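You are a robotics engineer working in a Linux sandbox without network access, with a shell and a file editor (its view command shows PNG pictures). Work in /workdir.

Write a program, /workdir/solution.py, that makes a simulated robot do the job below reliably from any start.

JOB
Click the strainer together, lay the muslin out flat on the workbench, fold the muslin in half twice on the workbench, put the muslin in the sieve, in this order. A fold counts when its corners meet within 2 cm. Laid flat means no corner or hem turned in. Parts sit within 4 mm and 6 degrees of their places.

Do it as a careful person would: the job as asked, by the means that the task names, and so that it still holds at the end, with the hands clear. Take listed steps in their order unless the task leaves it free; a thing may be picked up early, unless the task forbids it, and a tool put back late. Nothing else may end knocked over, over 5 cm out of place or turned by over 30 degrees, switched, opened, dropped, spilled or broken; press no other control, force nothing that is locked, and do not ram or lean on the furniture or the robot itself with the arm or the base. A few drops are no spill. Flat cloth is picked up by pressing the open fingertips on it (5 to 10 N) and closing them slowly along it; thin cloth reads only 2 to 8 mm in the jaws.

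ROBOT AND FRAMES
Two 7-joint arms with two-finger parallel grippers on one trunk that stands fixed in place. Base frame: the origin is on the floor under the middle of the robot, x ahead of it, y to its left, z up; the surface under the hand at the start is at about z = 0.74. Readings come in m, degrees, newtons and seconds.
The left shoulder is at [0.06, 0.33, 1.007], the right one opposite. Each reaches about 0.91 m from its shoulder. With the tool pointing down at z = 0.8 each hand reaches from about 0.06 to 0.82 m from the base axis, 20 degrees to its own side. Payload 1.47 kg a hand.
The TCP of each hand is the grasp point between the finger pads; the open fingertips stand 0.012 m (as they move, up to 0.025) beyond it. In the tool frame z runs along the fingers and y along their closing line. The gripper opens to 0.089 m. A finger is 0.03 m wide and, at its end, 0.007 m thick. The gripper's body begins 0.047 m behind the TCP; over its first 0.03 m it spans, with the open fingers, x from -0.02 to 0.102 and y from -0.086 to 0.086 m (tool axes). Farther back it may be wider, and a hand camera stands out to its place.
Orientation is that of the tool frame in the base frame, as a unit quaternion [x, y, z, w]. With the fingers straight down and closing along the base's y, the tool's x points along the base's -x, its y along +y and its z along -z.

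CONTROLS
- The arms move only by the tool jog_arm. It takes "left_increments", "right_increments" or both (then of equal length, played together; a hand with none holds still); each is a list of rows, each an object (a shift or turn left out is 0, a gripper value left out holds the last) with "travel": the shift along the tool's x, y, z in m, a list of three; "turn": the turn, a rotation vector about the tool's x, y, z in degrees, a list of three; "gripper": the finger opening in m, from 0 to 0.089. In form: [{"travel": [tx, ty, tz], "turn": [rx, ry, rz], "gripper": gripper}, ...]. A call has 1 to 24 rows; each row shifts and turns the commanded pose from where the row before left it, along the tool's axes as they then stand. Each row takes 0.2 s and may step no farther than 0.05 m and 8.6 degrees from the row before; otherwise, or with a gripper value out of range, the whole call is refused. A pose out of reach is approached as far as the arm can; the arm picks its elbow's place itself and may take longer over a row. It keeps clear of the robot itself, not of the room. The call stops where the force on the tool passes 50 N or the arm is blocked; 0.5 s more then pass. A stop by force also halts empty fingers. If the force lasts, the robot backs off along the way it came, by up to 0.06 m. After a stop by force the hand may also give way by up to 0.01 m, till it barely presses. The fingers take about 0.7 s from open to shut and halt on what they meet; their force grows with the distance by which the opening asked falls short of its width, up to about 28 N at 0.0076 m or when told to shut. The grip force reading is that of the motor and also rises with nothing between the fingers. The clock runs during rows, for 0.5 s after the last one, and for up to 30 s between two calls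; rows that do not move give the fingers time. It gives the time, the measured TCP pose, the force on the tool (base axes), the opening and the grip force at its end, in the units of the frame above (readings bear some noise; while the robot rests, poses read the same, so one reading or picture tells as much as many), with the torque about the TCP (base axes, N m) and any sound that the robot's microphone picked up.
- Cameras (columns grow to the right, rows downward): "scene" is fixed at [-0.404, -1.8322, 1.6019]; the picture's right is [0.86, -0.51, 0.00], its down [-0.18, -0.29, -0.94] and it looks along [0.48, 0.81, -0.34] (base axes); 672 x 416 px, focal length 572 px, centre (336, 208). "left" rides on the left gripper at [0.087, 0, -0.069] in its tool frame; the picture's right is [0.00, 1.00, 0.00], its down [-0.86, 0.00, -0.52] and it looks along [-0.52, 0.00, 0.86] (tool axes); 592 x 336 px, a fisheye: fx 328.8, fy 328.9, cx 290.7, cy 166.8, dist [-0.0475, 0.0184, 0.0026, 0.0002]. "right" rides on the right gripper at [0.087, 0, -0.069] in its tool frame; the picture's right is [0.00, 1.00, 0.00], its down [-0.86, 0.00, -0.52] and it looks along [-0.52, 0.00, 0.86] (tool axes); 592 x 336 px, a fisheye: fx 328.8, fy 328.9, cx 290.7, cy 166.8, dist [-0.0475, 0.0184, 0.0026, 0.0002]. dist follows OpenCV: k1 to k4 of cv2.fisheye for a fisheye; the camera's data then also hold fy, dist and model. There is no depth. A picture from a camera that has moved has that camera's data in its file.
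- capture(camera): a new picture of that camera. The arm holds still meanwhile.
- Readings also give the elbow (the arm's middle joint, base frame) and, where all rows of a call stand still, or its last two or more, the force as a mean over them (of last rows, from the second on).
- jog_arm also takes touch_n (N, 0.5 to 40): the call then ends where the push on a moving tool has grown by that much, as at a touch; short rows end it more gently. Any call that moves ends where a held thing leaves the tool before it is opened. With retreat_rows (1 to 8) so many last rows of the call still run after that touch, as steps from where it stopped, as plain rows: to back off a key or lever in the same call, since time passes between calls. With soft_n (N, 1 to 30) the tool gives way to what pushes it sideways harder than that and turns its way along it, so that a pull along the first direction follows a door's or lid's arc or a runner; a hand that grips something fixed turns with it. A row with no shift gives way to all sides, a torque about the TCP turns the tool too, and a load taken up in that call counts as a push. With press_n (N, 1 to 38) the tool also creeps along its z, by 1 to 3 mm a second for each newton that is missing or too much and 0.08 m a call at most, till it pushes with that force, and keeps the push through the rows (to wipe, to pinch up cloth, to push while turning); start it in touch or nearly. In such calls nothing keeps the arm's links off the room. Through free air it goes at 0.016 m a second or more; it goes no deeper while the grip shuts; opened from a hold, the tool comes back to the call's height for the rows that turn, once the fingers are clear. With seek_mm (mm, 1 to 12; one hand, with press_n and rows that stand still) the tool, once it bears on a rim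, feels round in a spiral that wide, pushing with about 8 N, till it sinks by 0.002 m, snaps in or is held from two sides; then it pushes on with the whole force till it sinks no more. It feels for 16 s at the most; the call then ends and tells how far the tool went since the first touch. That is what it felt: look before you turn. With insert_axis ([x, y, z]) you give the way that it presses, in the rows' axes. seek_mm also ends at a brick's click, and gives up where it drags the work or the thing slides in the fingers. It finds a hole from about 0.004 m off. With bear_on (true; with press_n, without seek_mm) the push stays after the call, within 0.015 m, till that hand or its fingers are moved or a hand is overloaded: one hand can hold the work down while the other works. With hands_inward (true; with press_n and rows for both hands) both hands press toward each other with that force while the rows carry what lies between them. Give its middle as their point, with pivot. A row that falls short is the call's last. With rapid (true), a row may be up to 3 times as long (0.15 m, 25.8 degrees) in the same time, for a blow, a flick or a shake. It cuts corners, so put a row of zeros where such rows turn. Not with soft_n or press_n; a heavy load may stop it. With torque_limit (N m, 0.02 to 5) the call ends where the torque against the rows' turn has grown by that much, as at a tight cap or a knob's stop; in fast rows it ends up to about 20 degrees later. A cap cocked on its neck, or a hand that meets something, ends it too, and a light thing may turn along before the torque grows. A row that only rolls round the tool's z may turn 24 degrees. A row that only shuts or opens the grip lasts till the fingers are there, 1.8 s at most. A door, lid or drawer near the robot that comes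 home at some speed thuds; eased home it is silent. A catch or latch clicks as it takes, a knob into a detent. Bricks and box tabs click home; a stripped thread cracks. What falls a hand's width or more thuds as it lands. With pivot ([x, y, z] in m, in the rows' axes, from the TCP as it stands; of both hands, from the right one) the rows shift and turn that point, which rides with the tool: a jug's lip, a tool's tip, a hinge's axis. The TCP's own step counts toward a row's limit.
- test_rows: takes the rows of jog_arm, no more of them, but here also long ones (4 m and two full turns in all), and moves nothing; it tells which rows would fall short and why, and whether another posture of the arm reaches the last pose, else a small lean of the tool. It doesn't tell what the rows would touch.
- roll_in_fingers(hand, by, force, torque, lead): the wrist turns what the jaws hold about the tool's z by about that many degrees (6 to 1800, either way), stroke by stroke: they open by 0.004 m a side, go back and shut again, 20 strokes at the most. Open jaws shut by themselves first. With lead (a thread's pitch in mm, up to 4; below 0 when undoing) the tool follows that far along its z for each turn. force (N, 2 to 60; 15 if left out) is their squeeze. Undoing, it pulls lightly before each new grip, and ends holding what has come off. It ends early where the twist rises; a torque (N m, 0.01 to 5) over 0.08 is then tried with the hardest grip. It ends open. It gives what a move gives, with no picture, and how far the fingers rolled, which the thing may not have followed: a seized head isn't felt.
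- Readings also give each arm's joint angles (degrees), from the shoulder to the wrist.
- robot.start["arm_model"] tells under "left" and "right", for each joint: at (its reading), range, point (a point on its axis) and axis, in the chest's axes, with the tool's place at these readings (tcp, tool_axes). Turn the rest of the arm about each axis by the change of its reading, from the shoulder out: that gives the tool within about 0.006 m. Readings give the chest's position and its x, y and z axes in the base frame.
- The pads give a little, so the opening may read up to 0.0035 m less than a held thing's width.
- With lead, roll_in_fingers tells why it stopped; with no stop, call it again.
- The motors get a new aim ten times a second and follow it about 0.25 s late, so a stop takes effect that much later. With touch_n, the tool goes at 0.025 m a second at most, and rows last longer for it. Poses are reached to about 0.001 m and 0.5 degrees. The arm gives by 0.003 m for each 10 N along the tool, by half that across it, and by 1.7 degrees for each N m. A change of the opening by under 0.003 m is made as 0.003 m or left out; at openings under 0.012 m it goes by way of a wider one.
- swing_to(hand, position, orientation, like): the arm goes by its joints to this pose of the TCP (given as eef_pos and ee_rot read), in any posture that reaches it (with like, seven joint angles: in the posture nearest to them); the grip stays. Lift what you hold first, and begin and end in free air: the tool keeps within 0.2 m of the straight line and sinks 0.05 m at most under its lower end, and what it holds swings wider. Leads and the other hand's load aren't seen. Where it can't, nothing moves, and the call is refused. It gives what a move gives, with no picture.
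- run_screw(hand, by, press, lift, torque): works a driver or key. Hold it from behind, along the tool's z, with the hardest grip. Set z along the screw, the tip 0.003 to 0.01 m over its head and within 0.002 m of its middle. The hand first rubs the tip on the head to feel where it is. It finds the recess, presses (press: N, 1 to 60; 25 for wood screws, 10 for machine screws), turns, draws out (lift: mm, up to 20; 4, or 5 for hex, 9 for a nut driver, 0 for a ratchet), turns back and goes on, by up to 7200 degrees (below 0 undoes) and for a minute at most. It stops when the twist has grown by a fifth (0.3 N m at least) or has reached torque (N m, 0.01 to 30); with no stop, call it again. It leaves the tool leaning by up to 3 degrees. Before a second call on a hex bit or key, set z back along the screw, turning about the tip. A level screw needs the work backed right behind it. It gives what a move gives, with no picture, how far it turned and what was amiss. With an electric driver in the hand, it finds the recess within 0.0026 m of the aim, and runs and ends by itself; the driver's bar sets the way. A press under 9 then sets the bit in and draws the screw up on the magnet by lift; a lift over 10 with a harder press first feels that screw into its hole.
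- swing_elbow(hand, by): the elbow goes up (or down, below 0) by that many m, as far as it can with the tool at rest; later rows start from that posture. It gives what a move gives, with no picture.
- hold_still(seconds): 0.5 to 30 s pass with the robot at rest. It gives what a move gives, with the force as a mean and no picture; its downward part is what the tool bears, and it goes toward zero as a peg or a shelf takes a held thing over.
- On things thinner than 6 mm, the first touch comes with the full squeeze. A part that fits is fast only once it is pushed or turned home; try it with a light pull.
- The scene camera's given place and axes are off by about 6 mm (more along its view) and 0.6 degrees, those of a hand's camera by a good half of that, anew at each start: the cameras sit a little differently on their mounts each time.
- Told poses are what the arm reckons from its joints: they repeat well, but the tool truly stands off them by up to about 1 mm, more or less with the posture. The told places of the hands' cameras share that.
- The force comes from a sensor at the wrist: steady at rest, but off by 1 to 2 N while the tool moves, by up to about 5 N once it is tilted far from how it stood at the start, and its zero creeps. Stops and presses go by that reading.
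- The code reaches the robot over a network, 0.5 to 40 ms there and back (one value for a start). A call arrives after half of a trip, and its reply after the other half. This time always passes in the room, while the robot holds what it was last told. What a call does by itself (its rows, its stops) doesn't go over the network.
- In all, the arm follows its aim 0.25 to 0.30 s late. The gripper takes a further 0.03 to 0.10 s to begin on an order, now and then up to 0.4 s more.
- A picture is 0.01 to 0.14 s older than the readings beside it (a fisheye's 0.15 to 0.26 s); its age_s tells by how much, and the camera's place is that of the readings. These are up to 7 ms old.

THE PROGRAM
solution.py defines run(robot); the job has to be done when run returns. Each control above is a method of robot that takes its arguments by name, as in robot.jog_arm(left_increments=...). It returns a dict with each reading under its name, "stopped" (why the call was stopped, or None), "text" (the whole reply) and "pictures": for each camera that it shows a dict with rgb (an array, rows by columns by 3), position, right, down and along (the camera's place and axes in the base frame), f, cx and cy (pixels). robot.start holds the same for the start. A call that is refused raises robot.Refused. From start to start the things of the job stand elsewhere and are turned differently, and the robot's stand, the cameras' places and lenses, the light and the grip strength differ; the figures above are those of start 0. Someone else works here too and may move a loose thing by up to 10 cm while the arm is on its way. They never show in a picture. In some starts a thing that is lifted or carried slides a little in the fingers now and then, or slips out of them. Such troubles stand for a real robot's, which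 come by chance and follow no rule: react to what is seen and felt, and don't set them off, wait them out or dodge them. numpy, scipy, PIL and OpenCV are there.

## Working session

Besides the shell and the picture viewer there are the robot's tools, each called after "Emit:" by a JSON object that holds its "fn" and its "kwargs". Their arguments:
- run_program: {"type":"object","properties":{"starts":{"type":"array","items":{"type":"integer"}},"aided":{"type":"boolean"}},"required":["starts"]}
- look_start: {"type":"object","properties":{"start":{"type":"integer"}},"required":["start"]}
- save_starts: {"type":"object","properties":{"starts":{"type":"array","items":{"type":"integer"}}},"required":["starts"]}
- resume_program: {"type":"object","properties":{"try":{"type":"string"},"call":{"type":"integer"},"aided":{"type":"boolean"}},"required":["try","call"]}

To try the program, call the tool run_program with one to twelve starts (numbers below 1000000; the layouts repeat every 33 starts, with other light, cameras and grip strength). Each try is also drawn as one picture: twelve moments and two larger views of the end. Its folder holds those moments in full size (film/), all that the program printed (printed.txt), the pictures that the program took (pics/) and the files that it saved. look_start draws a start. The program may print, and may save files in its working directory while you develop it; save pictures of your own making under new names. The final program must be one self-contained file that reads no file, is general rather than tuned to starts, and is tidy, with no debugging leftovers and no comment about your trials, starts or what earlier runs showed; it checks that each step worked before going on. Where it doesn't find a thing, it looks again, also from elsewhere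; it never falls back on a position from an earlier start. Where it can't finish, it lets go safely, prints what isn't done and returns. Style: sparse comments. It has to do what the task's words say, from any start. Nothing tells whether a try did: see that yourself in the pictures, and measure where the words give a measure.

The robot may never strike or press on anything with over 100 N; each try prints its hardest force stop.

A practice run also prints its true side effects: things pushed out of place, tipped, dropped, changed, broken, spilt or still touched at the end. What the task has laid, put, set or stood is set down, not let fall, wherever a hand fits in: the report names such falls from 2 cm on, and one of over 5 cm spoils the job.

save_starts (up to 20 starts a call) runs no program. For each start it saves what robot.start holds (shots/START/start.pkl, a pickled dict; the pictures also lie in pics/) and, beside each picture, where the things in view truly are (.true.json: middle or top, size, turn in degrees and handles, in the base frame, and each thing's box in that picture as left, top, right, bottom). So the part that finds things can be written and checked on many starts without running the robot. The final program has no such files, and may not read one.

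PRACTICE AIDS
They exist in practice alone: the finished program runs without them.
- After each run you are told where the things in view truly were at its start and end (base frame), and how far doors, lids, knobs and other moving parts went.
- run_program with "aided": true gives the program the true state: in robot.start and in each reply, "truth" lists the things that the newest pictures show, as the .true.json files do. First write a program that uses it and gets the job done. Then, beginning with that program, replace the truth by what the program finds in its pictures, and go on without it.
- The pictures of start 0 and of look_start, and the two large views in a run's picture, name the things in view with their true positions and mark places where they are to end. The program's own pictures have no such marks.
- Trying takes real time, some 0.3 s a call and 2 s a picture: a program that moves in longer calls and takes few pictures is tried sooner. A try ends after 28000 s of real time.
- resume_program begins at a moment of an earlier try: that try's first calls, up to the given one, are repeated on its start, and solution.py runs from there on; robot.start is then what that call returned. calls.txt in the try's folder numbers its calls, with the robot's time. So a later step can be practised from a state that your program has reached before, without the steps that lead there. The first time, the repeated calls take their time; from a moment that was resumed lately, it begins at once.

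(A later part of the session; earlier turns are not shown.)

```bash
cd /workdir && cat src/e_bench.py src/f_build.py src/y_run.py src/z_dev.py
```

```text
# ---------------------------------------------------------------- the workbench

MARGINS = (0.0, 0.004, 0.010, 0.020)
HAND_BODY = np.concatenate([lattice(np.linspace(-0.02, 0.102, 9), np.linspace(-0.086, 0.086, 12), [-0.044, -0.08]),
                            lattice([0.115], [-0.03, 0, 0.03], [-0.06, -0.10]),
                            cylinder(0.05, -0.10, -0.12, -0.14, -0.16), cylinder(0.065, -0.19, -0.22, -0.25, -0.29)])


@cache
def hand_points(opening):
    """Points on the hand, in the tool frame, anywhere between this opening and shut."""
    fingers = [lattice([-0.015, 0, 0.015], side * (opening / 2 + np.array([0, thickness])), [z])
               for side in (-1, 1) for z, thickness in ((tip(0), 0.007), (0.0, 0.013), (-0.025, 0.024))]
    return np.concatenate(fingers + [HAND_BODY])


class Bench:
    """What lies where."""

    def __init__(self, rig):
        self.rig = rig
        self.floor = np.full(GRID.shape[:2], BENCH, np.float32)
        self.basin = self.tray = self.board = self.home = self.front = self.side = None
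        self.parts, self.seated, self.maps = [], {}, []

    def find_basin(self, arm, near):
        """Locates the basin from close above, and calibrates the hand's camera on it."""
        for shift in (0, 0.2, -0.15):
            far = arm.look(look_pose(xyz(near[:2] + [0, shift], BENCH), 0.46, 180, -6))
            basin = find_square(BASIN, [far], BENCH, 'xyw')
            if basin:
                views = arm.look_round(basin.p, 0.22, (-120, 0, 120))
                close = find_square(BASIN, views, BENCH, 'xyw')
                if close and norm(close.p - basin.p) < 0.015:
                    self.basin = fit(close, views + [far], 'xyw', (12, 6, 3, 2), calibrate=True)
                    check(self.basin, arm.camera.offset * [1000, 1000, 1000, 1, 1, 1])  #D
                    return views + [far]
        raise Failed('the basin is not found')

    def survey(self, shift=0.0):
        """Pictures of the left half of the bench."""
        spots = [((0.48, 0.44), 95, 15), ((0.60, 0.35), 180, -22), ((0.36, 0.35), 180, 5), ((0.48, 0.45), 265, 5),
                 ((0.48, 0.20), 255, 15)]
        return [self.rig.left.look(look_pose((x, y + shift, BENCH), 0.42, yaw, lean)) for (x, y), yaw, lean in spots]

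    def explore(self):
        right = self.find_basin(self.rig.right, np.array([0.46, -0.27]))
        right.append(self.rig.right.look(look_pose((0.66, -0.27, BENCH), 0.42, 180, -28)))
        self.home = self.basin
        for shift in (0, 0.1, -0.1):
            left = self.survey(shift)
            self.tray = find_square(TRAY, left, BOARD, 'xyzw')
            if self.tray:
                self.tray = fit(self.tray, left, calibrate=True)
                self.board = find_board(left, [self.tray, self.basin])
                if self.board:
                    break
        else:
            raise Failed('the tray on its board is not found')
        self.map_floor(left, right)
        self.take_stock(left)

    def map_floor(self, left, right):
        """The heights of all that stays put: bench, board, rings, and whatever else stands about."""
        blockers = [self.basin, self.tray]
        x, y, _ = self.basin.p
        self.front = find_rim(left + right, 0, (0.195, x - 0.06), (y, y + 0.9), blockers + [self.board])
        self.side = find_rim(right, 1, (y - 0.35, y - 0.06), (self.front, self.front + 0.6), blockers)
        check(self.tray), log('front', self.front, 'side', self.side, 'board', self.board.p, self.board.yaw)  #D

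        others = agreed(top_views(left + right, 'pale', BENCH, blockers + [self.board], 0.35)) > 0.5
        others = cv2.morphologyEx(np.uint8(ndimage.binary_fill_holes(others)), cv2.MORPH_OPEN, disc(0.03))
        others *= GRID[..., 0] > self.front + 0.1
        self.floor += np.minimum(others * 0.045 + cv2.distanceTransform(others, cv2.DIST_L2, 3) * CELL * 2.5, 0.28)
        self.floor[(GRID[..., 0] < self.front) | (GRID[..., 1] < self.side)] = BENCH - 0.001
        self.floor[GRID[..., 0] < 0.175] = BENCH + 0.045
        fill_hull(self.floor, cell_of(self.board.place(PLANK.points)), BOARD)
        for ring in self.board.place(RINGS):
            fill_hull(self.floor, cell_of(ring + cylinder(0.017, 0)), BENCH + 0.023)

    def take_stock(self, views):
        blockers = [self.tray] + list(self.seated.values())
        self.parts = []
        for kind, count in ((PLUG, 1), (LEG, 4)):
            count -= sum(part.kind is kind for part in self.seated.values())
            self.parts += find_parts(kind, views, blockers, self.floor)[:count] if count else []
        [check(part) for part in self.parts]  #D

    def map_obstacles(self, but=None):
        heights = self.floor.copy()
        if but is not self.basin:
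            for piece in [BASIN.points, slab(0.104, 0.004)] + [s + cylinder(0.013, 0.021) for s in SOCKETS[1:]]:
                fill_hull(heights, cell_of(self.basin.place(piece)), BENCH + piece[:, 2].max())
        for body in [self.tray] + self.parts + list(self.seated.values()):
            for piece in body.kind.pieces if body is not but else ():
                layer = np.zeros_like(heights)
                fill_hull(layer, cell_of(body.place(piece)), body.place(piece)[:, 2].max())
                heights = np.maximum(heights, layer)
        self.maps = np.array([cv2.dilate(heights, disc(margin)) for margin in MARGINS])

    def overlap(self, points):
        """For each margin: how far the points would have to rise to be clear of everything."""
        column, row = np.clip(np.round(cell_of(points)).astype(int), 0, np.array(GRID.shape[1::-1]) - 1).T
        return (self.maps[:, row, column] - points[:, 2]).max(1)

    def tightness(self, pose):
        """A cost for how near the hand comes to other things; infinite if it meets them."""
        return (0, 8, 30, 150, np.inf)[(self.overlap(hand_points(pose.opening) @ pose.R.T + pose.p) > 0).sum()]


# ---------------------------------------------------------------- the strainer

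Move = namedtuple('Move', 'pick place goal socket')


def carried(pose, body, goal):
    """Where the hand is once the body that it holds has come to the goal."""
    T = goal.R @ body.R.T
    return Pose(goal.p + T @ (pose.p - body.p), T @ pose.R, pose.opening)


def riding(body, start, end):
    """Where the held body is once the hand has gone from start to end."""
    T = end.R @ start.R.T
    return Body(body.kind, end.p + T @ (body.p - start.p), T @ body.R)


def grasps(part):
    """Hand poses that hold a leg or the plug across its axis."""
    upright = part.tilt < 70
    if part.kind is LEG:
        hold, width, depth = (0.052, 0.022, 0.018) if upright else (0.048, 0.022, 0.0085)
    else:
        hold, width, depth = (0.027, 0.015, 0.008) if upright else (0.0125, 0.030, 0.009)
    normal = part.axis if upright else UP
    for yaw in range(0, 360, 15) if part.tilt < 10 else (heading(part.axis), heading(part.axis) + 180):
        for pitch in (0, 12, 24, -12) if part.tilt < 10 else (0, 15, 30, 38, 45, 52, 58):
            R = ori(yaw, pitch)
            sine, cosine = R[:, 0] @ normal, -R[:, 2] @ normal
            if cosine > (0.85 if upright else 0.5):
                x = -0.012 * sine
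                z = tip(width) - (depth - (0.015 - abs(x)) * abs(sine)) / cosine
                yield Pose(part.place([0, 0, hold]) - R @ [x, 0, z], R, width + 0.016)


class Assembly:
    """The right hand brings the basin to the middle, the left one clicks the parts into it."""

    def __init__(self, rig, bench):
        self.rig, self.bench, self.arm = rig, bench, rig.left

    def run(self):
        self.attempt(self.fetch_basin, 4, lambda: self.bench.find_basin(self.rig.right, self.bench.basin.p))
        self.bench.find_basin(self.arm, self.bench.basin.p)
        for _ in range(14):
            if len(self.bench.seated) < len(SOCKETS):
                self.attempt(self.next_part, 5, self.look_again)
        if len(self.bench.seated) < len(SOCKETS):
            raise Failed('not all parts are in')
        self.attempt(self.mount_tray, 5, self.look_again)

    def attempt(self, step, times, recover):
        for left in range(times - 1, -1, -1):
            try:
                return step()
            except Failed as trouble:
                if not left:
                    raise
                print(f'trying again: {trouble}')
                let_go(self.rig)
                recover()

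    def look_again(self):
        bench = self.bench
        for shift in (0, -0.12, 0.15):
            near = [self.arm.look(look_pose(xyz(bench.basin.p, BENCH), 0.40, yaw, lean)) for yaw, lean in ((200, -15), (70, 0))]
            views = bench.survey(shift) + near
            bench.basin = find_square(BASIN, near, BENCH, 'xyw') or bench.basin
            trays = [find_square(TRAY, views, foot, 'xyzuvw') for foot in (BOARD, BENCH + 0.045, BENCH + 0.08)]
            bench.tray = max(filter(None, trays), key=lambda tray: tray.match, default=bench.tray)
            bench.take_stock(views)
            if len(bench.parts) + len(bench.seated) == len(SOCKETS) and any(trays):
                break
        self.locate_basin()

    def locate_basin(self):
        views = self.arm.look_round(self.bench.basin.p, 0.20, (-85, 85))
        self.bench.basin = find_square(BASIN, views, BENCH, 'xyw') or self.bench.basin
        check(self.bench.basin)  #D

    def fetch_basin(self):
        bench = self.bench
        bench.map_obstacles(but=bench.basin)
        footprint = lattice(np.linspace(-0.12, 0.12, 25), np.linspace(0.06, 0.125, 7), [BENCH + 0.004])
        goal = np.array([bench.front + 0.135, bench.home.p[1], BENCH])
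        while bench.overlap(footprint + goal + [0, 0.005, 0])[-1] < 0 and goal[1] < 0.03:
            goal[1] += 0.005
        drag(self.rig.right, bench.basin, Body(BASIN, goal, np.eye(3)))
        bench.basin = Body(BASIN, goal, np.eye(3))
        park(self.rig.right)

    def cost(self, pose):
        lean, yaw = lean_and_yaw(pose.R)
        strain = max(0, abs(wrap(yaw - self.arm.outward(pose.p))) - 110)
        cramped = np.inf if (pose.p - pose.R[:, 2] * 0.247)[0] < 0.14 else 0
        return self.bench.tightness(pose) + 0.5 * norm(lean) + 0.3 * strain + cramped

    def plan(self, part, picks, goals):
        """The easiest way within reach to bring the part to one of the goals, given as (cost, body, socket)."""
        picks = [(cost, pick) for pick in picks if (cost := self.cost(pick)) < np.inf and self.arm.reaches(pick, raised(pick, 0.08))]
        options = []
        for cost, pick in sorted(picks, key=lambda pair: pair[0])[:60]:
            for extra, goal, socket in goals:
                place = carried(pick, part, goal)
                twist = np.diff([wrap(lean_and_yaw(pose.R)[1] - self.arm.outward(pose.p)) for pose in (pick, place)])[0]
                options.append((cost + extra + self.cost(place) + 0.08 * abs(twist), Move(pick, place, goal, socket)))
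        for cost, move in sorted(options, key=lambda pair: pair[0]):
            if cost < np.inf and self.arm.reaches(move.place, raised(move.place, 0.08)):
                log('plan', part.kind.name, round(cost), move.socket, [(pose.p, *map(np.round, lean_and_yaw(pose.R)), self.bench.tightness(pose)) for pose in move[:2]])  #D
                return move
        return None

    def plan_direct(self, part):
        bench = self.bench
        places = bench.basin.place(SOCKETS)
        sockets = [0] if part.kind is PLUG else [i for i in range(1, 5) if i not in bench.seated]
        upright = turn(swing(part.axis, UP)) @ part.R
        for i in sorted(sockets, key=lambda i: -norm(places[i] - self.arm.shoulder)) if part.tilt < 10 else [None]:
            goals = [(0, Body(part.kind, places[k], spin(a) @ upright), k)
                     for k in sockets if i in (k, None) for a in range(0, 360, 15)]
            if move := self.plan(part, grasps(part), goals):
                return move
        return None

    def plan_by_way(self, part):
        """Puts the part down again, turned so that it can then go straight in."""
        bench = self.bench
        spots = lattice(np.arange(bench.front + 0.07, 0.66, 0.035), np.arange(-0.1, 0.75, 0.035), [BENCH + 0.002])
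        around = lattice(*[np.linspace(-0.7, 0.7, 7) * part.kind.length] * 2, [0])
        spots = sorted((p for p in spots if bench.overlap(around + p)[-1] < 0), key=lambda p: norm(p - part.centre))
        tilt = max(t for t in part.kind.rests if t <= 90)
        for spot in spots[:40:2]:
            goals = []
            for direction in range(0, 360, 30):
                goal = resting(part.kind, spot, tilt, direction, BENCH + 0.001)
                level = turn(np.cross(UP, toward(heading(part.axis))) * (tilt - part.tilt))
                goal.R = spin(direction - heading(part.axis)) @ level @ part.R
                if onward := self.plan_direct(goal):
                    goals.append((self.cost(onward.pick), goal, None))
            if move := self.plan(part, grasps(part), goals):
                return move
        return None

    def plan_part(self, part, planners):
        self.bench.map_obstacles(but=part)
        return next(filter(None, (planner(part) for planner in planners)), None)

    def next_part(self):
        bench, arm = self.bench, self.arm
        queue = sorted(bench.parts, key=lambda part: (part.tilt > 10, part.kind is LEG, norm(part.p - bench.basin.p)))
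        planners = self.plan_direct, self.plan_by_way
        guess = next((part for planner in planners for part in queue if self.plan_part(part, [planner])), None)
        if guess is None:
            raise Failed('no further part is seen within reach')
        views = arm.look_round(guess.centre, 0.15, (-80, 80))
        part = refit_part(guess, views, [bench.tray])
        if part is None:
            raise Failed(f'the {guess.kind.name} is not where it was seen')
        check(part)  #D
        bench.parts[bench.parts.index(guess)] = part
        move = self.plan_part(part, planners)
        if move is None:
            raise Failed(f'the {part.kind.name} cannot be gripped')
        self.pick(part, move.pick, [bench.tray])
        bench.parts.remove(part)
        if move.socket is None:
            self.carry(part, move, 0.012)
            arm.move(move.place._replace(opening=None), step=0.003, touch_n=3)
            self.release(move.place)
            bench.parts.append(move.goal)
        else:
            self.carry(part, move, 0.036)
            self.insert(part, move)

    def pick(self, body, pose, blockers):
        arm = self.arm
        arm.travel(raised(pose, 0.07)._replace(opening=OPEN))
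        seen = fit(body, [arm.look()], 'xy', (12, 5, 2.5), blockers)
        log('before pick', (seen.p - body.p) * 1000, seen.match)  #D
        if seen.match < 0.25 or norm(seen.p - body.p) > 0.006:
            raise Failed(f'the {body.kind.name} has moved')
        arm.grip(pose.opening)
        if arm.move(raised(pose, 0.05), pose, step=0.005, touch_n=6) and arm.p[2] > pose.p[2] + 0.003:
            arm.move(raised(pose, 0.07))
            raise Failed(f'the fingers met something over the {body.kind.name}')
        arm.grip(0)
        log('picked', arm.opening)  #D
        if not 0.002 < arm.opening < 0.033:
            raise Failed(f'the {body.kind.name} is not in the fingers')

    def carry(self, body, move, above):
        """Carries the body gently, no higher than the things on the way call for."""
        bench, arm = self.bench, self.arm
        load = body.kind.points if body.kind is not TRAY else lattice(*[np.linspace(-0.112, 0.112, 9)] * 2, [0])
        load = (body.place(load) - move.pick.p) @ move.pick.R
        path = arm.between(move.pick, move.place._replace(opening=None), 0.014)
        for i, pose in enumerate(path):
            pose.p[0] += np.clip(bench.front + 0.06 - pose.p[0], 0, 0.007 * min(i, len(path) - 1 - i))
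        lift = [max(bench.overlap(load @ pose.R.T + pose.p)[-1] + 0.016, 0.014,
                    bench.overlap(hand_points(0.02) @ pose.R.T + pose.p)[-1] + 0.010) for pose in path]
        lift[-1] = max(lift[-1], above)
        lift = ndimage.maximum_filter1d(lift, 5, mode='nearest')
        arm.move(*(raised(pose, up) for pose, up in zip(path, lift)), raised(path[-1], above), step=0.017)
        if arm.opening < 0.002:
            raise Failed(f'the {body.kind.name} slipped out')

    def release(self, pose):
        self.arm.grip(pose.opening)
        self.arm.move(raised(self.arm.pose, 0.075), step=0.025)

    def insert(self, part, move):
        bench, arm = self.bench, self.arm
        view = arm.look()
        held = riding(part, move.pick, arm.pose)
        check(held, 'expected in hand'), check(fit(held, [view]), 'seen in hand')  #D
        basin = fit(bench.basin, [view], 'xyw', (14, 6, 3, 2.5), [held] + list(bench.seated.values()))
        check(bench.basin, 'known'), check(basin, 'at hover')  #D
        seat = move.place._replace(opening=None)
        self.rig.snapped = False
        arm.move(raised(seat, 0.026 if part.kind is LEG else 0.014), step=0.01)
        arm.move(seat, step=0.003, touch_n=4)
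        log('first stop', (arm.p - seat.p) * 1000)  #D
        if arm.p[2] > seat.p[2] + 0.004:
            arm.press(16, seek_mm=5)
        else:
            arm.press(18)
        log('pressed', (arm.p - seat.p) * 1000, self.rig.snapped)  #D
        if arm.p[2] > seat.p[2] + 0.005:
            raise Failed(f'the {part.kind.name} does not go in')
        self.release(move.place)
        if not self.rig.snapped:
            self.push_on(move.goal.place([0, 0, part.kind.length]))
        bench.seated[move.socket] = move.goal

    def push_on(self, point):
        """Pushes a part home with the shut fingers and checks that its top is then at this point."""
        arm = self.arm
        pose = arm.leaned(point, ori(arm.outward(point) + 90), tip(0), 0.06)
        arm.travel(raised(pose, 0.04)._replace(opening=0))
        touched = arm.move(raised(pose, -0.006), step=0.004, touch_n=4)
        arm.press(22) if touched else None
        proud = arm.p[2] - pose.p[2]
        log('push_on', touched, proud, self.rig.snapped)  #D
        arm.move(raised(pose, 0.06))
        if not touched or abs(proud) > 0.004:
            raise Failed('a part is not home')

    def mount_tray(self):
        bench, arm = self.bench, self.arm
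        self.locate_basin()
        views = arm.look_round(bench.tray.p, 0.23, (-85, 85))
        tray = bench.tray = find_square(TRAY, views, bench.tray.p[2], 'xyzuvw') or bench.tray
        check(tray)  #D
        bench.map_obstacles(but=tray)
        picks = [Pose(tray.place(toward(a) * 0.11 + UP * 0.048), tray.R @ ori(a + flip, pitch), 0.03)
                 for a in range(0, 360, 90) for flip in (90, -90) for pitch in (0, 15)]
        goals = [(0, Body(TRAY, bench.basin.p + UP * 0.076, spin(a) @ bench.basin.R), None) for a in range(0, 360, 90)]
        move = self.plan(tray, picks, goals)
        if move is None:
            raise Failed('the tray cannot be gripped')
        self.pick(tray, move.pick, [])
        self.carry(tray, move, 0.026)
        view = arm.look()
        held = riding(tray, move.pick, arm.pose)
        check(held, 'expected in hand'), check(fit(held, [view]), 'seen in hand')  #D
        seat = move.place._replace(opening=None)
        self.rig.snapped = False
        arm.move(seat, step=0.003, touch_n=4)
        log('first stop', (arm.p - seat.p) * 1000)  #D
        self.release(move.place)
        bench.tray = move.goal
        self.push_on(move.goal.place([0, 0, 0.018]))


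def park(arm):
    arm.travel(Pose(np.array([0.36, arm.shoulder[1] * 1.3, BENCH + 0.26]), ori(180), OPEN))


def drag(arm, body, goal):
    """Slides the basin, or the tray with all that is under it, over the bench by its right wall."""
    yaw = wrap(body.yaw, 90)
    body = Body(body.kind, body.p, spin(yaw))
    wall = body.kind.points[-1] * [0, -1, 1] + [0, 0.002, 0.002]
    for pitch in (0, 15, -15):
        hold = Pose(body.place(wall), ori(180 + yaw, pitch), 0.036)
        if arm.reaches(hold, carried(hold, body, goal)):
            break
    arm.travel(raised(hold, 0.09)._replace(opening=OPEN))
    seen = fit(body, [arm.look()], 'xy', (12, 5, 2.5))
    log('before drag', (seen.p - body.p) * 1000, seen.match)  #D
    if seen.match < 0.25 or norm(seen.p - body.p) > 0.008:
        raise Failed(f'the {body.kind.name} has moved')
    arm.move(raised(hold, 0.032))
    if arm.move(hold, step=0.005, touch_n=6):
        raise Failed(f'the fingers met the {body.kind.name}')
    arm.grip(0)
    if not 0.001 < arm.opening < 0.009:
        raise Failed(f'the wall of the {body.kind.name} is not in the fingers')
    arm.move(carried(hold, body, goal)._replace(opening=None), step=0.015)
    arm.grip(hold.opening)
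    arm.move(raised(arm.pose, 0.08))


def let_go(rig):
    """Sets down whatever the hands hold, and lifts them clear."""
    for arm in rig.left, rig.right:
        if 0.001 < arm.opening < 0.033 and rig.read[arm.name + '_grip_force'] > 8:
            arm.move(raised(arm.pose, BENCH + 0.027 - arm.p[2]), step=0.005, touch_n=3)
        if arm.p[2] < BENCH + 0.19:
            arm.grip(min(OPEN, arm.opening + 0.014))
            arm.move(raised(arm.pose, 0.08), step=0.02)


def run(robot):
    rig = Rig(robot)
    bench = Bench(rig)
    for arm in rig.right, rig.left:
        rest = Pose(np.array([0.42, arm.shoulder[1], BENCH + 0.33]), ori(180))
        rig.call('swing_to', hand=arm.name, position=rest.p.tolist(), orientation=Rotation.from_matrix(rest.R).as_quat().tolist(),
                 like=arm.posture(rest).tolist())
    bench.explore()
    Assembly(rig, bench).run()
    park(rig.left)


# ================= dev hooks
import pickle as _pk, time as _tm, traceback as _tb
np.set_printoptions(precision=4, suppress=True, linewidth=250, legacy='1.25')
_S = {'t': 0, 'truth': [], 'n': 0, 'calls': 0}
_print = print
def log(*a):
    with open('log.txt', 'a') as f: _print('%6.1f #%d' % (_S['t'], _S['calls']), *a, file=f)
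def print(*a): _print(*a); log('PRINT', *a)
_NAMES = {'basin': 'catch basin', 'tray': 'mesh tray', 'leg': 'stand leg', 'plug': 'drain plug'}
def check(b, *a):
    T = [t for t in _S['truth'] if t['name'] == _NAMES[b.kind.name]]
    if not T: return log('CHECK', b.kind.name, b.centre, 'tilt %.0f m %.2f' % (b.tilt, b.match), *a)
    t = min(T, key=lambda t: norm(t['centre'] - b.centre))
    log('CHECK', b.kind.name, b.centre.round(3), 'err', ((b.centre - t['centre']) * 1000).round(1), 'tilt %.0f/%d' % (b.tilt, t['tilt']), 'yaw %.1f' % wrap(b.yaw - t['yaw'], 90) if b.kind in (TRAY, BASIN) else '', 'm %.2f' % b.match, *a)
def cloth(*a):
    for m in _S['truth']:
        if m['name'] == 'muslin':
            c = np.array(m['own_corners']); log('CLOTH', *a, (c * 1000).round().astype(int).tolist(), 'top', m['top_z'], 'open', m['lies_open'], 'sides', (norm(c - np.roll(c, -1, 0)) * 1000).round().astype(int)); return c
class _Spy:
    def __init__(s, robot): s.r = robot; s.start = robot.start; s.Refused = robot.Refused; s.last = dict(robot.start)
    def __getattr__(s, name):
        def f(**k):
            r = getattr(s.r, name)(**k); _S['calls'] += 1
            s.last.update(r); _S['t'] = s.last['time']
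            if r.get('truth'): _S['truth'] = r['truth']
            extra = [l[:150] for l in r['text'].split('\n') if not l.startswith(('time', 'left_', 'right_', 'chest', 'right joints', 'left joints', 'truth', 'taken', 'stops so far', 'head pan')) and 'as much as was asked' not in l]
            if name in ('jog_arm', 'swing_to'):
                for h in HANDS:
                    if h + '_increments' in k or k.get('hand') == h:
                        log('   .', h[0], np.array(r[h + '_eef_pos']), np.round(r[h + '_joint angles']).astype(int), 'F', r[h + '_contact_force'], 'g', r[h + '_opening'], r[h + '_grip_force'], {a: b for a, b in k.items() if a[-2:] in ('_n', 'mm')} or '')
            if extra: log('!!', extra)
            if name == 'capture':
                _S['n'] += 1; _pk.dump((r['pictures'][k['camera']], {a: b for a, b in s.last.items() if a != 'pictures'}), open('cap_%03d_%s.pkl' % (_S['calls'], k['camera']), 'wb'))
            return r
        return f
_run = run
def run(robot):
    t = _tm.time()
    try: _run(_Spy(robot))
    except Exception: print(_tb.format_exc()[-900:])
    log('END wall %.0f cpu %.0f' % (_tm.time() - t, _tm.process_time()))
```

```bash
cd /workdir && cat vt.py data.py truth.py mont.py show.py; cat lib1.py; ls runs; cat e1.py | head -80
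```

```text
import glob,time
exec(''.join(open(f).read() for f in sorted(glob.glob('/workdir/src/[a-y]_*.py'))))
from data import dirs,caps,truth,named,mont,pickle
np.set_printoptions(precision=4,suppress=True,linewidth=200)
def views(d,pat,h,cam):
    return [View(p,cam,np.array(st[h+'_eef_pos']),Rotation.from_quat(st[h+'_ee_rot']).as_matrix(),st[h+'_opening']) for p,st in caps(d,pat)]
def body_of(t):
    k={'catch basin':BASIN,'mesh tray':TRAY,'stand leg':LEG,'drain plug':PLUG}[t['name']]
    R=spin(t['yaw'])@turn([t['tilt'] if t['tilt']>10 else 0,0,0])
    return Body(k,np.array(t['centre'])-R[:,2]*k.length/2,R)
def draw(v,bodies,f=None,z=1):
    im=(v.rgb[...,::-1] if f is None else np.dstack([np.clip(getattr(v,f)*200,0,255)]*3)).astype(np.uint8).copy()
    im[v.clear<1]//=2; im[v.clear<1]+=np.uint8([40,0,40])
    im=cv2.resize(im,None,fx=z,fy=z,interpolation=cv2.INTER_CUBIC)
    for b in bodies:
        for u in v.project(b.place(v.outline(b)[0])):
            x,y=((u+0.5)*z-0.5).round().astype(int)
            if 0<=x<im.shape[1] and 0<=y<im.shape[0]: im[y,x]=(255,255,0)
    return im
def crop(v,b,f=None,size=0.06,px=300):
    uv=v.project(b.centre); k=size*330/norm(v.pose()[0]-b.centre); z=px/2/k
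    im=(v.rgb[...,::-1] if f is None else np.dstack([np.clip(getattr(v,f)*200,0,255)]*3)).astype(np.uint8).copy()
    M=np.array([[z,0,px/2-uv[0]*z],[0,z,px/2-uv[1]*z]]); im=cv2.warpAffine(im,M,(px,px),flags=cv2.INTER_CUBIC)
    for u in v.project(b.place(v.outline(b)[0])): cv2.circle(im,tuple(((M@np.r_[u,1])*16).astype(int).tolist()),10,(255,200,0),-1,cv2.LINE_AA,4)
    return im
log=check=cloth=lambda *a:None
import os,re
class Run:
    def __init__(s,n,start=None):
        s.d=sorted(glob.glob('/workdir/runs/%03d_start%s'%(n,'*' if start is None else start)))[0]; s.cam={h:Camera() for h in HANDS}
        s.files={int(os.path.basename(f).split('_')[1]):f for f in glob.glob(s.d+'/cap_*.pkl')}; s.ids=sorted(s.files); s.log=open(s.d+'/log.txt').read()
        for h in HANDS:
            k=[i for i in s.ids if h in os.path.basename(s.files[i])]
            if k: s.view(k[0])
        for h,m in zip(('right','left'),re.findall(r'CHECK basin.* m \S+ \[(.*)\]',s.log)): s.cam[h].offset=np.array(m.split(),float)*[.001,.001,.001,1,1,1]
    def view(s,i):
        p,st=pickle.load(open(s.files[i],'rb')); h=s.files[i][:-4].split('_')[-1]
        v=View(p,s.cam[h],np.array(st[h+'_eef_pos']),Rotation.from_quat(st[h+'_ee_rot']).as_matrix(),st[h+'_opening']); v.truth=st.get('truth',[]); v.i=i; return v
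    def views(s,a,b): return [s.view(i) for i in s.ids if a<=i<=b]
def label(im,t):
    im=np.ascontiguousarray(im); cv2.putText(im,str(t),(3,15),0,0.55,(0,255,255),1); return im
import glob,pickle,numpy as np,cv2
from mont import mont
def dirs(): return sorted(glob.glob('/workdir/runs/032_*')+glob.glob('/workdir/runs/033_*'),key=lambda d:int(d.split('start')[1]))
def caps(d,pat='*'): return [pickle.load(open(f,'rb')) for f in sorted(glob.glob(d+'/cap_*_'+pat+'.pkl'))]
def truth(d):
    out={}
    for p,st in caps(d):
        for t in st.get('truth',[]):
            c=t.get('centre',t.get('top')); out[(t['name'],round(c[0]/0.02),round(c[1]/0.02)) if t['name']=='stand leg' else t['name']]=t
    return list(out.values())
def named(T,n): return [t for t in T if t['name']==n]
import json,pickle
def things(s):
    seen=set(); out=[]
    for c in ['scene','left','right']:
        for t in json.load(open(f'/workdir/shots/{s}/pics/000_{c}.true.json'))['things']:
            k=(t['name'],tuple(t.get('centre',t.get('top'))))
            if k in seen: continue
            seen.add(k); out.append(t)
    return out
def start(s): return pickle.load(open(f'/workdir/shots/{s}/start.pkl','rb'))
import sys,cv2,numpy as np
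def mont(files,cols,out,scale=1.0):
    ims=[cv2.imread(f) if isinstance(f,str) else f for f in files]
    h=max(i.shape[0] for i in ims); w=max(i.shape[1] for i in ims)
    rows=(len(ims)+cols-1)//cols
    M=np.zeros((rows*h,cols*w,3),np.uint8)
    for k,i in enumerate(ims):
        M[k//cols*h:k//cols*h+i.shape[0],k%cols*w:k%cols*w+i.shape[1]]=i
    if scale!=1: M=cv2.resize(M,None,fx=scale,fy=scale,interpolation=cv2.INTER_AREA if scale<1 else cv2.INTER_CUBIC)
    cv2.imwrite(out,M)
if __name__=='__main__':
    mont(sys.argv[4:],int(sys.argv[2]),sys.argv[1],float(sys.argv[3]))
import sys,glob,os,cv2,numpy as np
from mont import mont
def last(): return sorted(glob.glob('/workdir/runs/*'),key=lambda p:int(os.path.basename(p).split('_')[0]))[-1]
def rundir(a): return last() if a=='.' else glob.glob('/workdir/runs/%03d_*'%int(a))[0]
if __name__=='__main__':
    d=rundir(sys.argv[1]); cols=int(sys.argv[2]); sc=float(sys.argv[3])
    fs=[f for f in sorted(glob.glob(d+'/pics/*.png')) if not os.path.basename(f).startswith('000')]
    if len(sys.argv)>4:
        a=sys.argv[4]
        if ':' in a: fs=eval('fs['+a+']')
        else: fs=[f for f in fs if int(os.path.basename(f).split('_')[0]) in map(int,sys.argv[4:])]
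    ims=[]
    for f in fs:
        i=cv2.imread(f)
        i=cv2.resize(i,(543,336)) if 'scene' in f else i[::-1,::-1].copy()
        cv2.putText(i,os.path.basename(f)[:-4],(3,15),0,0.55,(0,255,255),1); ims.append(i)
    mont(ims,cols,'/workdir/tmp/m.jpg',sc); print(d,len(ims))
import time, pickle
import numpy as np
import cv2
from scipy.optimize import least_squares
from scipy.spatial.transform import Rotation as Rot

DOWN = np.diag([-1.0, 1.0, -1.0])
UP = np.array([0.0, 0.0, 1.0])
HANDS = ('left', 'right')
np.set_printoptions(precision=4, suppress=True, linewidth=200)

def log(*a):
    with open('log.txt','a') as f: print(*a, file=f)

def rot(axis, deg): return Rot.from_euler(axis, deg, degrees=True).as_matrix()
def about(axis, deg): return Rot.from_rotvec(unit(axis) * deg, degrees=True).as_matrix()
def ori(yaw=0.0, pitch=0.0, roll=0.0): return rot('z', yaw) @ DOWN @ rot('y', pitch) @ rot('x', roll)
def unit(v):
    v = np.asarray(v, float); return v / max(np.linalg.norm(v), 1e-12)
def xyz(p, z): return np.array([p[0], p[1], z], float)
def tip(w): return -0.030 + np.sqrt(0.055 ** 2 - (0.0355 - (0.089 - w) / 2) ** 2)

class View:
    def __init__(s, pic):
        s.rgb = np.asarray(pic['rgb'])
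        s.p = np.array(pic['position'], float)
        s.R = np.array([pic['right'], pic['down'], pic['along']], float).T
        s.f = np.array([pic['f'], pic.get('fy', pic['f'])]); s.c = np.array([pic['cx'], pic['cy']])
        s.k = np.array(pic['dist']) if pic.get('model') == 'fisheye' else None
    def project(s, P):
        q = (np.asarray(P, float) - s.p) @ s.R
        if s.k is None: return q[..., :2] / q[..., 2:] * s.f + s.c
        r = np.maximum(np.hypot(q[..., 0], q[..., 1]), 1e-9)
        t = np.arctan2(r, q[..., 2]); t2 = t * t
        d = t * (1 + t2 * (s.k[0] + t2 * (s.k[1] + t2 * (s.k[2] + t2 * s.k[3]))))
        return q[..., :2] * (d / r)[..., None] * s.f + s.c
    def rays(s, uv):
        m = (np.asarray(uv, float) - s.c) / s.f
        d = np.maximum(np.linalg.norm(m, axis=-1), 1e-9)
        t = d.copy()
        if s.k is None: t = np.arctan(d)
        else:
            for _ in range(6):
                t2 = t * t
                t = d / (1 + t2 * (s.k[0] + t2 * (s.k[1] + t2 * (s.k[2] + t2 * s.k[3]))))
        return np.concatenate([m * (np.sin(t) / d)[..., None], np.cos(t)[..., None]], -1) @ s.R.T
    def on_plane(s, uv, z):
        r = s.rays(uv)
        return s.p + r * ((z - s.p[2]) / r[..., 2:])
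    def ortho(s, centre, half, z=0.74, res=0.001):
        n = int(2 * half / res)
        a = half - (np.arange(n) + 0.5) * res
        X, Y = np.meshgrid(centre[0] + a, centre[1] + a, indexing='ij')
        uv = s.project(np.dstack([X, Y, np.full_like(X, z)])).astype(np.float32)
        return cv2.remap(s.rgb, uv[..., 0], uv[..., 1], cv2.INTER_LINEAR)

class Chain:
    def __init__(s, model, origin, axes):
        s.at = np.array(model['at']); s.lim = np.array(model['range'])
        A = np.array(axes).T
        s.pts = np.array(model['point']) @ A.T + origin
        s.axes = np.array(model['axis']) @ A.T
        s.axes /= np.linalg.norm(s.axes, axis=1)[:, None]
        s.tcp = A @ model['tcp'] + origin
        s.R0 = A @ np.array(model['tool_axes']).T
    def fk(s, q):
        R, t = np.eye(3), np.zeros(3)
        pts, axes = [], []
        turns = Rot.from_rotvec(s.axes * np.radians(q - s.at)[:, None]).as_matrix()
        for p, a, T in zip(s.pts, s.axes, turns):
            pts.append(R @ p + t); axes.append(R @ a)
            t = t + R @ (p - T @ p); R = R @ T
        return R @ s.tcp + t, R @ s.R0, np.array(pts), np.array(axes)
    def ik(s, p, R, q):
        q = np.array(q, float)
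        for _ in range(80):
            p1, R1, pts, axes = s.fk(q)
            e = np.r_[p - p1, 0.2 * Rot.from_matrix(R @ R1.T).as_rotvec()]
            if np.linalg.norm(e) < 3e-4: return q
            J = np.c_[np.cross(axes, p1 - pts), 0.2 * axes].T
            w = np.array([1, 1, 0.15, 1, 1, 1, 1])
            J = J * w
            dq = np.degrees(w * (J.T @ np.linalg.solve(J @ J.T + 2e-4 * np.eye(6), e)))
            q = q + dq * min(1, 20 / np.abs(dq).max())
            q[6] = (q[6] + 180) % 360 - 180
            q[:6] = np.clip(q[:6], s.lim[:6, 0] + 3, s.lim[:6, 1] - 3)
        return None
    def posture(s, p, R):
        az = np.degrees(np.arctan2(p[1] - s.pts[0][1], p[0] - s.pts[0][0]))
        q = np.array([az * np.sign(s.axes[0][2]), 10, 0, 115, 0, 55, 0.0])
        q[6] = min(range(-165, 180, 30), key=lambda a: -np.trace(R.T @ s.fk(np.r_[q[:6], a])[1]))
        return s.ik(p, R, q)

class Bot:
    def __init__(s, robot):
        s.r = robot; s.s = dict(robot.start); s.n = 0; s.t0 = time.time()
        if 'left_eef_pos' not in s.s: s.s.update(robot.hold_still(seconds=0.5))
        model = robot.start.get('arm_model') or MODEL
        s.chain = {h: Chain(model[h], np.array(s.s['chest position']), s.s['chest axes']) for h in HANDS}
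        s.truth = robot.start.get('truth')
    def pos(s, h): return np.array(s.s[h + '_eef_pos'], float)
    def rot(s, h): return Rot.from_quat(s.s[h + '_ee_rot']).as_matrix()
    def force(s, h): return np.array(s.s[h + '_contact_force'])
    def take(s, r):
        s.s.update(r)
        if r.get('truth'): s.truth = r['truth']
        extra = [l for l in r['text'].split('\n') if not l.startswith(('time', 'left_', 'right_', 'chest', 'right joints', 'left joints', 'truth', 'taken'))]
        if extra or r['stopped']: log('   !!', extra)
        return r
    def rows(s, h, poses):
        p, R = s.pos(h), s.rot(h); out = []
        for pose in poses:
            row = {'travel': (R.T @ (pose[0] - p)).tolist(), 'turn': Rot.from_matrix(R.T @ pose[1]).as_rotvec(degrees=True).tolist()}
            if len(pose) > 2 and pose[2] is not None: row['gripper'] = float(pose[2])
            out.append(row); p, R = pose[:2]
        return out
    def play(s, paths, **k):
        n = len(next(iter(paths.values())))
        rows = {h: s.rows(h, ps) for h, ps in paths.items()}
        for i in range(0, n, 24):
            s.take(s.r.jog_arm(**{h + '_increments': r[i:i + 24] for h, r in rows.items()}, **k))
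            if s.s['stopped']: break
        for h, ps in paths.items():
            log('  ', h, 'at', s.pos(h), 'err', np.round((s.pos(h) - ps[-1][0]) * 1000, 1), np.round(Rot.from_matrix(ps[-1][1].T @ s.rot(h)).as_rotvec(degrees=True), 1), np.round(s.s[h + '_joint angles']).astype(int), 'F', s.s[h+'_contact_force'], 'g', s.s[h+'_opening'], s.s[h+'_grip_force'], 't', s.s['time'], 'wall %.0f' % (time.time() - s.t0))
        return s.s
    def go(s, ways, step=0.04, ang=7.5, **k):
        """ways: hand -> list of (p, R or None, g or None)"""
        cur = {h: (s.pos(h), s.rot(h)) for h in ways}; paths = {h: [] for h in ways}
        for i in range(len(next(iter(ways.values())))):
            seg = {}; n = 1
            for h, w in ways.items():
                w = list(w[i]) + [None, None]
                p = cur[h][0] if w[0] is None else np.array(w[0], float); R = cur[h][1] if w[1] is None else w[1]
                rv = Rot.from_matrix(cur[h][1].T @ R).as_rotvec(degrees=True)
                n = int(max(n, np.ceil(np.linalg.norm(p - cur[h][0]) / step), np.ceil(np.linalg.norm(rv) / ang)))
                seg[h] = (p, R, rv, w[2])
            for h, (p, R, rv, g) in seg.items():
                for j in range(1, n + 1):
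                    paths[h].append((cur[h][0] + (p - cur[h][0]) * j / n, cur[h][1] @ Rot.from_rotvec(rv * j / n, degrees=True).as_matrix(), g))
                cur[h] = (p, R)
        return s.play(paths, **k)
    def move(s, h, p, R=None, g=None, **k): return s.go({h: [(p, R, g)]}, **k)
    def swing(s, h, p, R):
        q = s.chain[h].posture(np.array(p, float), R)
        k = {} if q is None else {'like': q.tolist()}
        s.take(s.r.swing_to(hand=h, position=[float(a) for a in p], orientation=Rot.from_matrix(R).as_quat().tolist(), **k))
        log('  ', h, 'swing', s.pos(h), 'err', np.round((s.pos(h) - p) * 1000, 1), None if q is None else np.round(q), np.round(s.s[h + '_joint angles']), 't', s.s['time'])
    def grip(s, h, g): return s.move(h, None, None, g)
    def cap(s, c, name=None):
        r = s.take(s.r.capture(camera=c))
        p = r['pictures'][c]
        s.n += 1
        pickle.dump((p, {k: v for k, v in s.s.items() if k != 'pictures'}), open('cap_%03d_%s.pkl' % (s.n, name or c), 'wb'))
        return View(p)
    def thing(s, name): return [t for t in s.truth if t['name'] == name]
    def cloth(s):
        m = s.thing('muslin')
        if not m: print('no muslin in truth'); return None
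        m = m[0]; c = np.array(m['own_corners'])
        a = ('CLOTH', s.s['time'], (c*1000).round().astype(int).tolist(), {k: v for k, v in m.items() if k not in ('name', 'box', 'corners', 'centre', 'own_corners')}, 'sides', (np.linalg.norm(c - np.roll(c, -1, 0), axis=1)*1000).round().astype(int), s.s['left_opening'], s.s['right_opening']); print(*a); log(*a)
        return c

MODEL = {'left': {'at': [122.15, -31.5, -97.94, 101.9, -32.36, 75.69, -148.24], 'range': [[-175.0, 175.0], [-116.0, 118.0], [-175.0, 175.0], [-3.0, 181.0], [-175.0, 175.0], [-95.0, 178.0], [-175.0, 175.0]], 'point': [[0.06, 0.33, 0.0], [0.06, 0.33, 0.0], [0.1415, 0.4596, 0.2498], [0.1888, 0.4372, 0.246], [0.5066, 0.2894, 0.2251], [0.5066, 0.2894, 0.2251], [0.5714, 0.2495, 0.1282]], 'axis': [[0.0, 0.0, -1.0], [0.8467, -0.5321, 0.0], [-0.278, -0.4424, -0.8527], [0.3325, 0.7885, -0.5175], [-0.8245, 0.5094, 0.2464], [0.5259, 0.8505, 0.0016], [-0.0015, -0.0009, 1.0]], 'slides': [False, False, False, False, False, False, False], 'tcp': [0.5717, 0.2497, -0.0216], 'tool_axes': [[-1.0, -0.0004, -0.0015], [-0.0004, 1.0, 0.0009], [0.0015, 0.0009, -1.0]]}, 'right': {'at': [82.83, -23.05, -51.71, 124.88, -18.96, 70.91, -140.16], 'range': [[-175.0, 175.0], [-116.0, 118.0], [-175.0, 175.0], [-3.0, 181.0], [-175.0, 175.0], [-95.0, 178.0], [-175.0, 175.0]], 'point': [[0.06, -0.33, 0.0], [0.06, -0.33, 0.0], [0.0457, -0.4438, 0.2696], [0.0903, -0.4193, 0.2823], [0.3732, -0.2157, 0.2395], [0.3732, -0.2157, 0.2395], [0.4315, -0.167, 0.1425]], 'axis': [[0.0, 0.0, 1.0], [-0.9922, 0.1249, 0.0], [-0.0489, -0.3884, 0.9202], [-0.5246, 0.794, 0.3073], [0.7252, 0.6058, -0.3272], [-0.6411, 0.7675, 0.0002], [-0.0003, 0.0, -1.0]], 'slides': [False, False, False, False, False, False, False], 'tcp': [0.4315, -0.167, -0.0073], 'tool_axes':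 [[-1.0, -0.0005, 0.0003], [-0.0005, 1.0, 0.0001], [-0.0003, 0.0, -1.0]]}}

CAM = np.array([0.087, 0.0, -0.069])
def look_pose(target, dist, yaw, lean=0.0, aim=25.0):
    """tool pose whose camera sees target at `aim` degrees from tool z, the ray leaning `lean` from the vertical"""
    R = ori(yaw, aim - lean)
    ray = R @ np.array([-np.sin(np.radians(aim)), 0, np.cos(np.radians(aim))])
    return np.array(target) - ray * dist - R @ CAM, R

def pinch(b, h, xy, R, w=0.04, n=7, pics=True):
    z = R[:, 2]
    b.go({h: [(xyz(xy, 0.74) - z * (tip(w) + 0.06), R, w), (xyz(xy, 0.74) - z * (tip(w) + 0.008), R, w)]})
    if pics: b.cap(h)
    b.move(h, xyz(xy, 0.74) - z * (tip(w) - 0.01), R, w, touch_n=3, step=0.002)
    P, R = b.pos(h), b.rot(h)
    b.play({h: [(P, R, w)] * 3 + [(P, R, g) for g in np.linspace(w, 0, 9)[1:]] + [(P, R, 0)] * 2}, press_n=n)
    if pics: b.cap(h); b.cloth()

def pinchN(b, spec, w, n=7, rows=12):
    at = lambda h, d: xyz(spec[h][0], 0.74 + d) - spec[h][1][:, 2] * tip(w)
    b.go({h: [(at(h, 0.04), spec[h][1], w), (at(h, 0.010), spec[h][1], w)] for h in spec})
    for h in spec: b.move(h, at(h, -0.01), spec[h][1], w, touch_n=3, step=0.002)
    b.play({h: [(b.pos(h), b.rot(h), g) for g in [w] * 3 + list(np.linspace(w, 0, rows + 1)[1:]) + [0, 0]] for h in spec}, press_n=n)

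def slide(b, h, xy, yaw, d, turn, n=3):
    w = 0.089; R = ori(yaw)
    b.move(h, xyz(xy, 0.84), R, w)
    b.move(h, xyz(xy, 0.74 + tip(w) + 0.012), R, w)
    b.move(h, xyz(xy, 0.74 + tip(w) - 0.01), R, w, touch_n=1.5, step=0.0015)
    P, R = b.pos(h), b.rot(h)
    k = int(max(np.linalg.norm(d) / 0.012, abs(turn) / 5, 3))
    b.play({h: [(P, R)] * 1 + [(P + xyz(d, 0) * f, rot('z', turn * f) @ R) for f in np.linspace(0, 1, k + 1)[1:]]}, press_n=n)
    b.move(h, b.pos(h) + UP * 0.10)
def az(v): return np.degrees(np.arctan2(v[1], v[0]))
def wrap(a): return (a + 180) % 360 - 180
def scoop(b, h, XE, Y, yaw=-90):
    sg = 1 if yaw == -90 else -1
    R = ori(yaw, 0, -33 * sg); W = 0.085
    def low(x, z, w): return (np.array([x, Y, z]) + sg * R[:, 1] * w / 2 - R[:, 2] * tip(w), R, w)
    b.go({h: [low(XE - 0.02, 0.82, W), low(XE - 0.036, 0.745, W), low(XE - 0.024, 0.725, W), low(XE - 0.004, 0.712, W)]}, step=0.02)
    b.play({h: [low(XE - 0.004, z, W) for z in np.linspace(0.712, 0.745, 7)] + [low(XE - 0.004, 0.745, g) for g in np.linspace(W, 0.0, 12)]})
def tipat(x, y, z, roll, yaw=-90):
    R = ori(yaw, 0, roll if yaw == -90 else -roll); return (np.array([x, y, z]) - R[:, 2] * 0.0245, R, None)
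003_start1
004_start7
005_start7
006_start7
007_start7
008_start7
009_start7
010_start7
011_start7
012_start7
013_start7
014_start7
015_start7
016_start7
017_start7
018_start7
019_start7
020_start7
021_start7
022_start7
023_start7
024_start7
025_start7
026_start7
027_start7
028_start7
029_start7
030_start7
031_start7
032_start100
032_start101
032_start102
032_start103
032_start104
032_start105
032_start106
032_start107
032_start108
032_start109
032_start110
032_start99
033_start111
033_start114
033_start117
033_start119
033_start120
033_start128
034_start1
def run(robot):
    b = Bot(robot)
    T = robot.start['truth']
    print(T)
    r = b.move('right', [0.55, 0.08, 0.95], ori(0, -45))
    print(r['text'], r.keys(), r['pictures'].keys())
    b.cap('right')
    b.move('right', [0.70, 0.0, 0.95], ori(0, -40)); b.cap('right')
    b.move('right', [0.70, 0.15, 0.95], ori(0, -40)); b.cap('right')
    b.move('right', [0.55, -0.3, 0.95], ori(0, 0)); b.cap('right')
    b.move('right', [0.78, -0.29, 0.97], ori(0, 20)); b.cap('right')
    b.move('right', [0.47, -0.3, 0.83], ori(0, 0)); b.cap('right')
    b.move('right', [0.36, -0.3, 0.83], ori(0, -25)); b.cap('right')
    b.move('right', [0.40, -0.3, 0.95], ori(0, 0))
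    b.move('left', [0.49, 0.183, 0.80], ori(0, 0)); b.cap('left')
    b.move('left', [0.49, 0.183, 0.90], ori(0, 0))
    b.move('left', [0.46, 0.494, 0.90], ori(0, 0))
    b.move('left', [0.46, 0.494, 0.81], ori(0, 0)); b.cap('left')
    b.move('left', [0.40, 0.494, 0.83], ori(0, -25)); b.cap('left')
    b.move('left', [0.40, 0.494, 0.9], ori(0, 0))
    b.move('left', [0.65, 0.44, 0.9], ori(0, 10)); b.cap('left')
    for g in (0.06,0.04,0.02,0.0):
        b.grip('left', g); b.cap('left')
```

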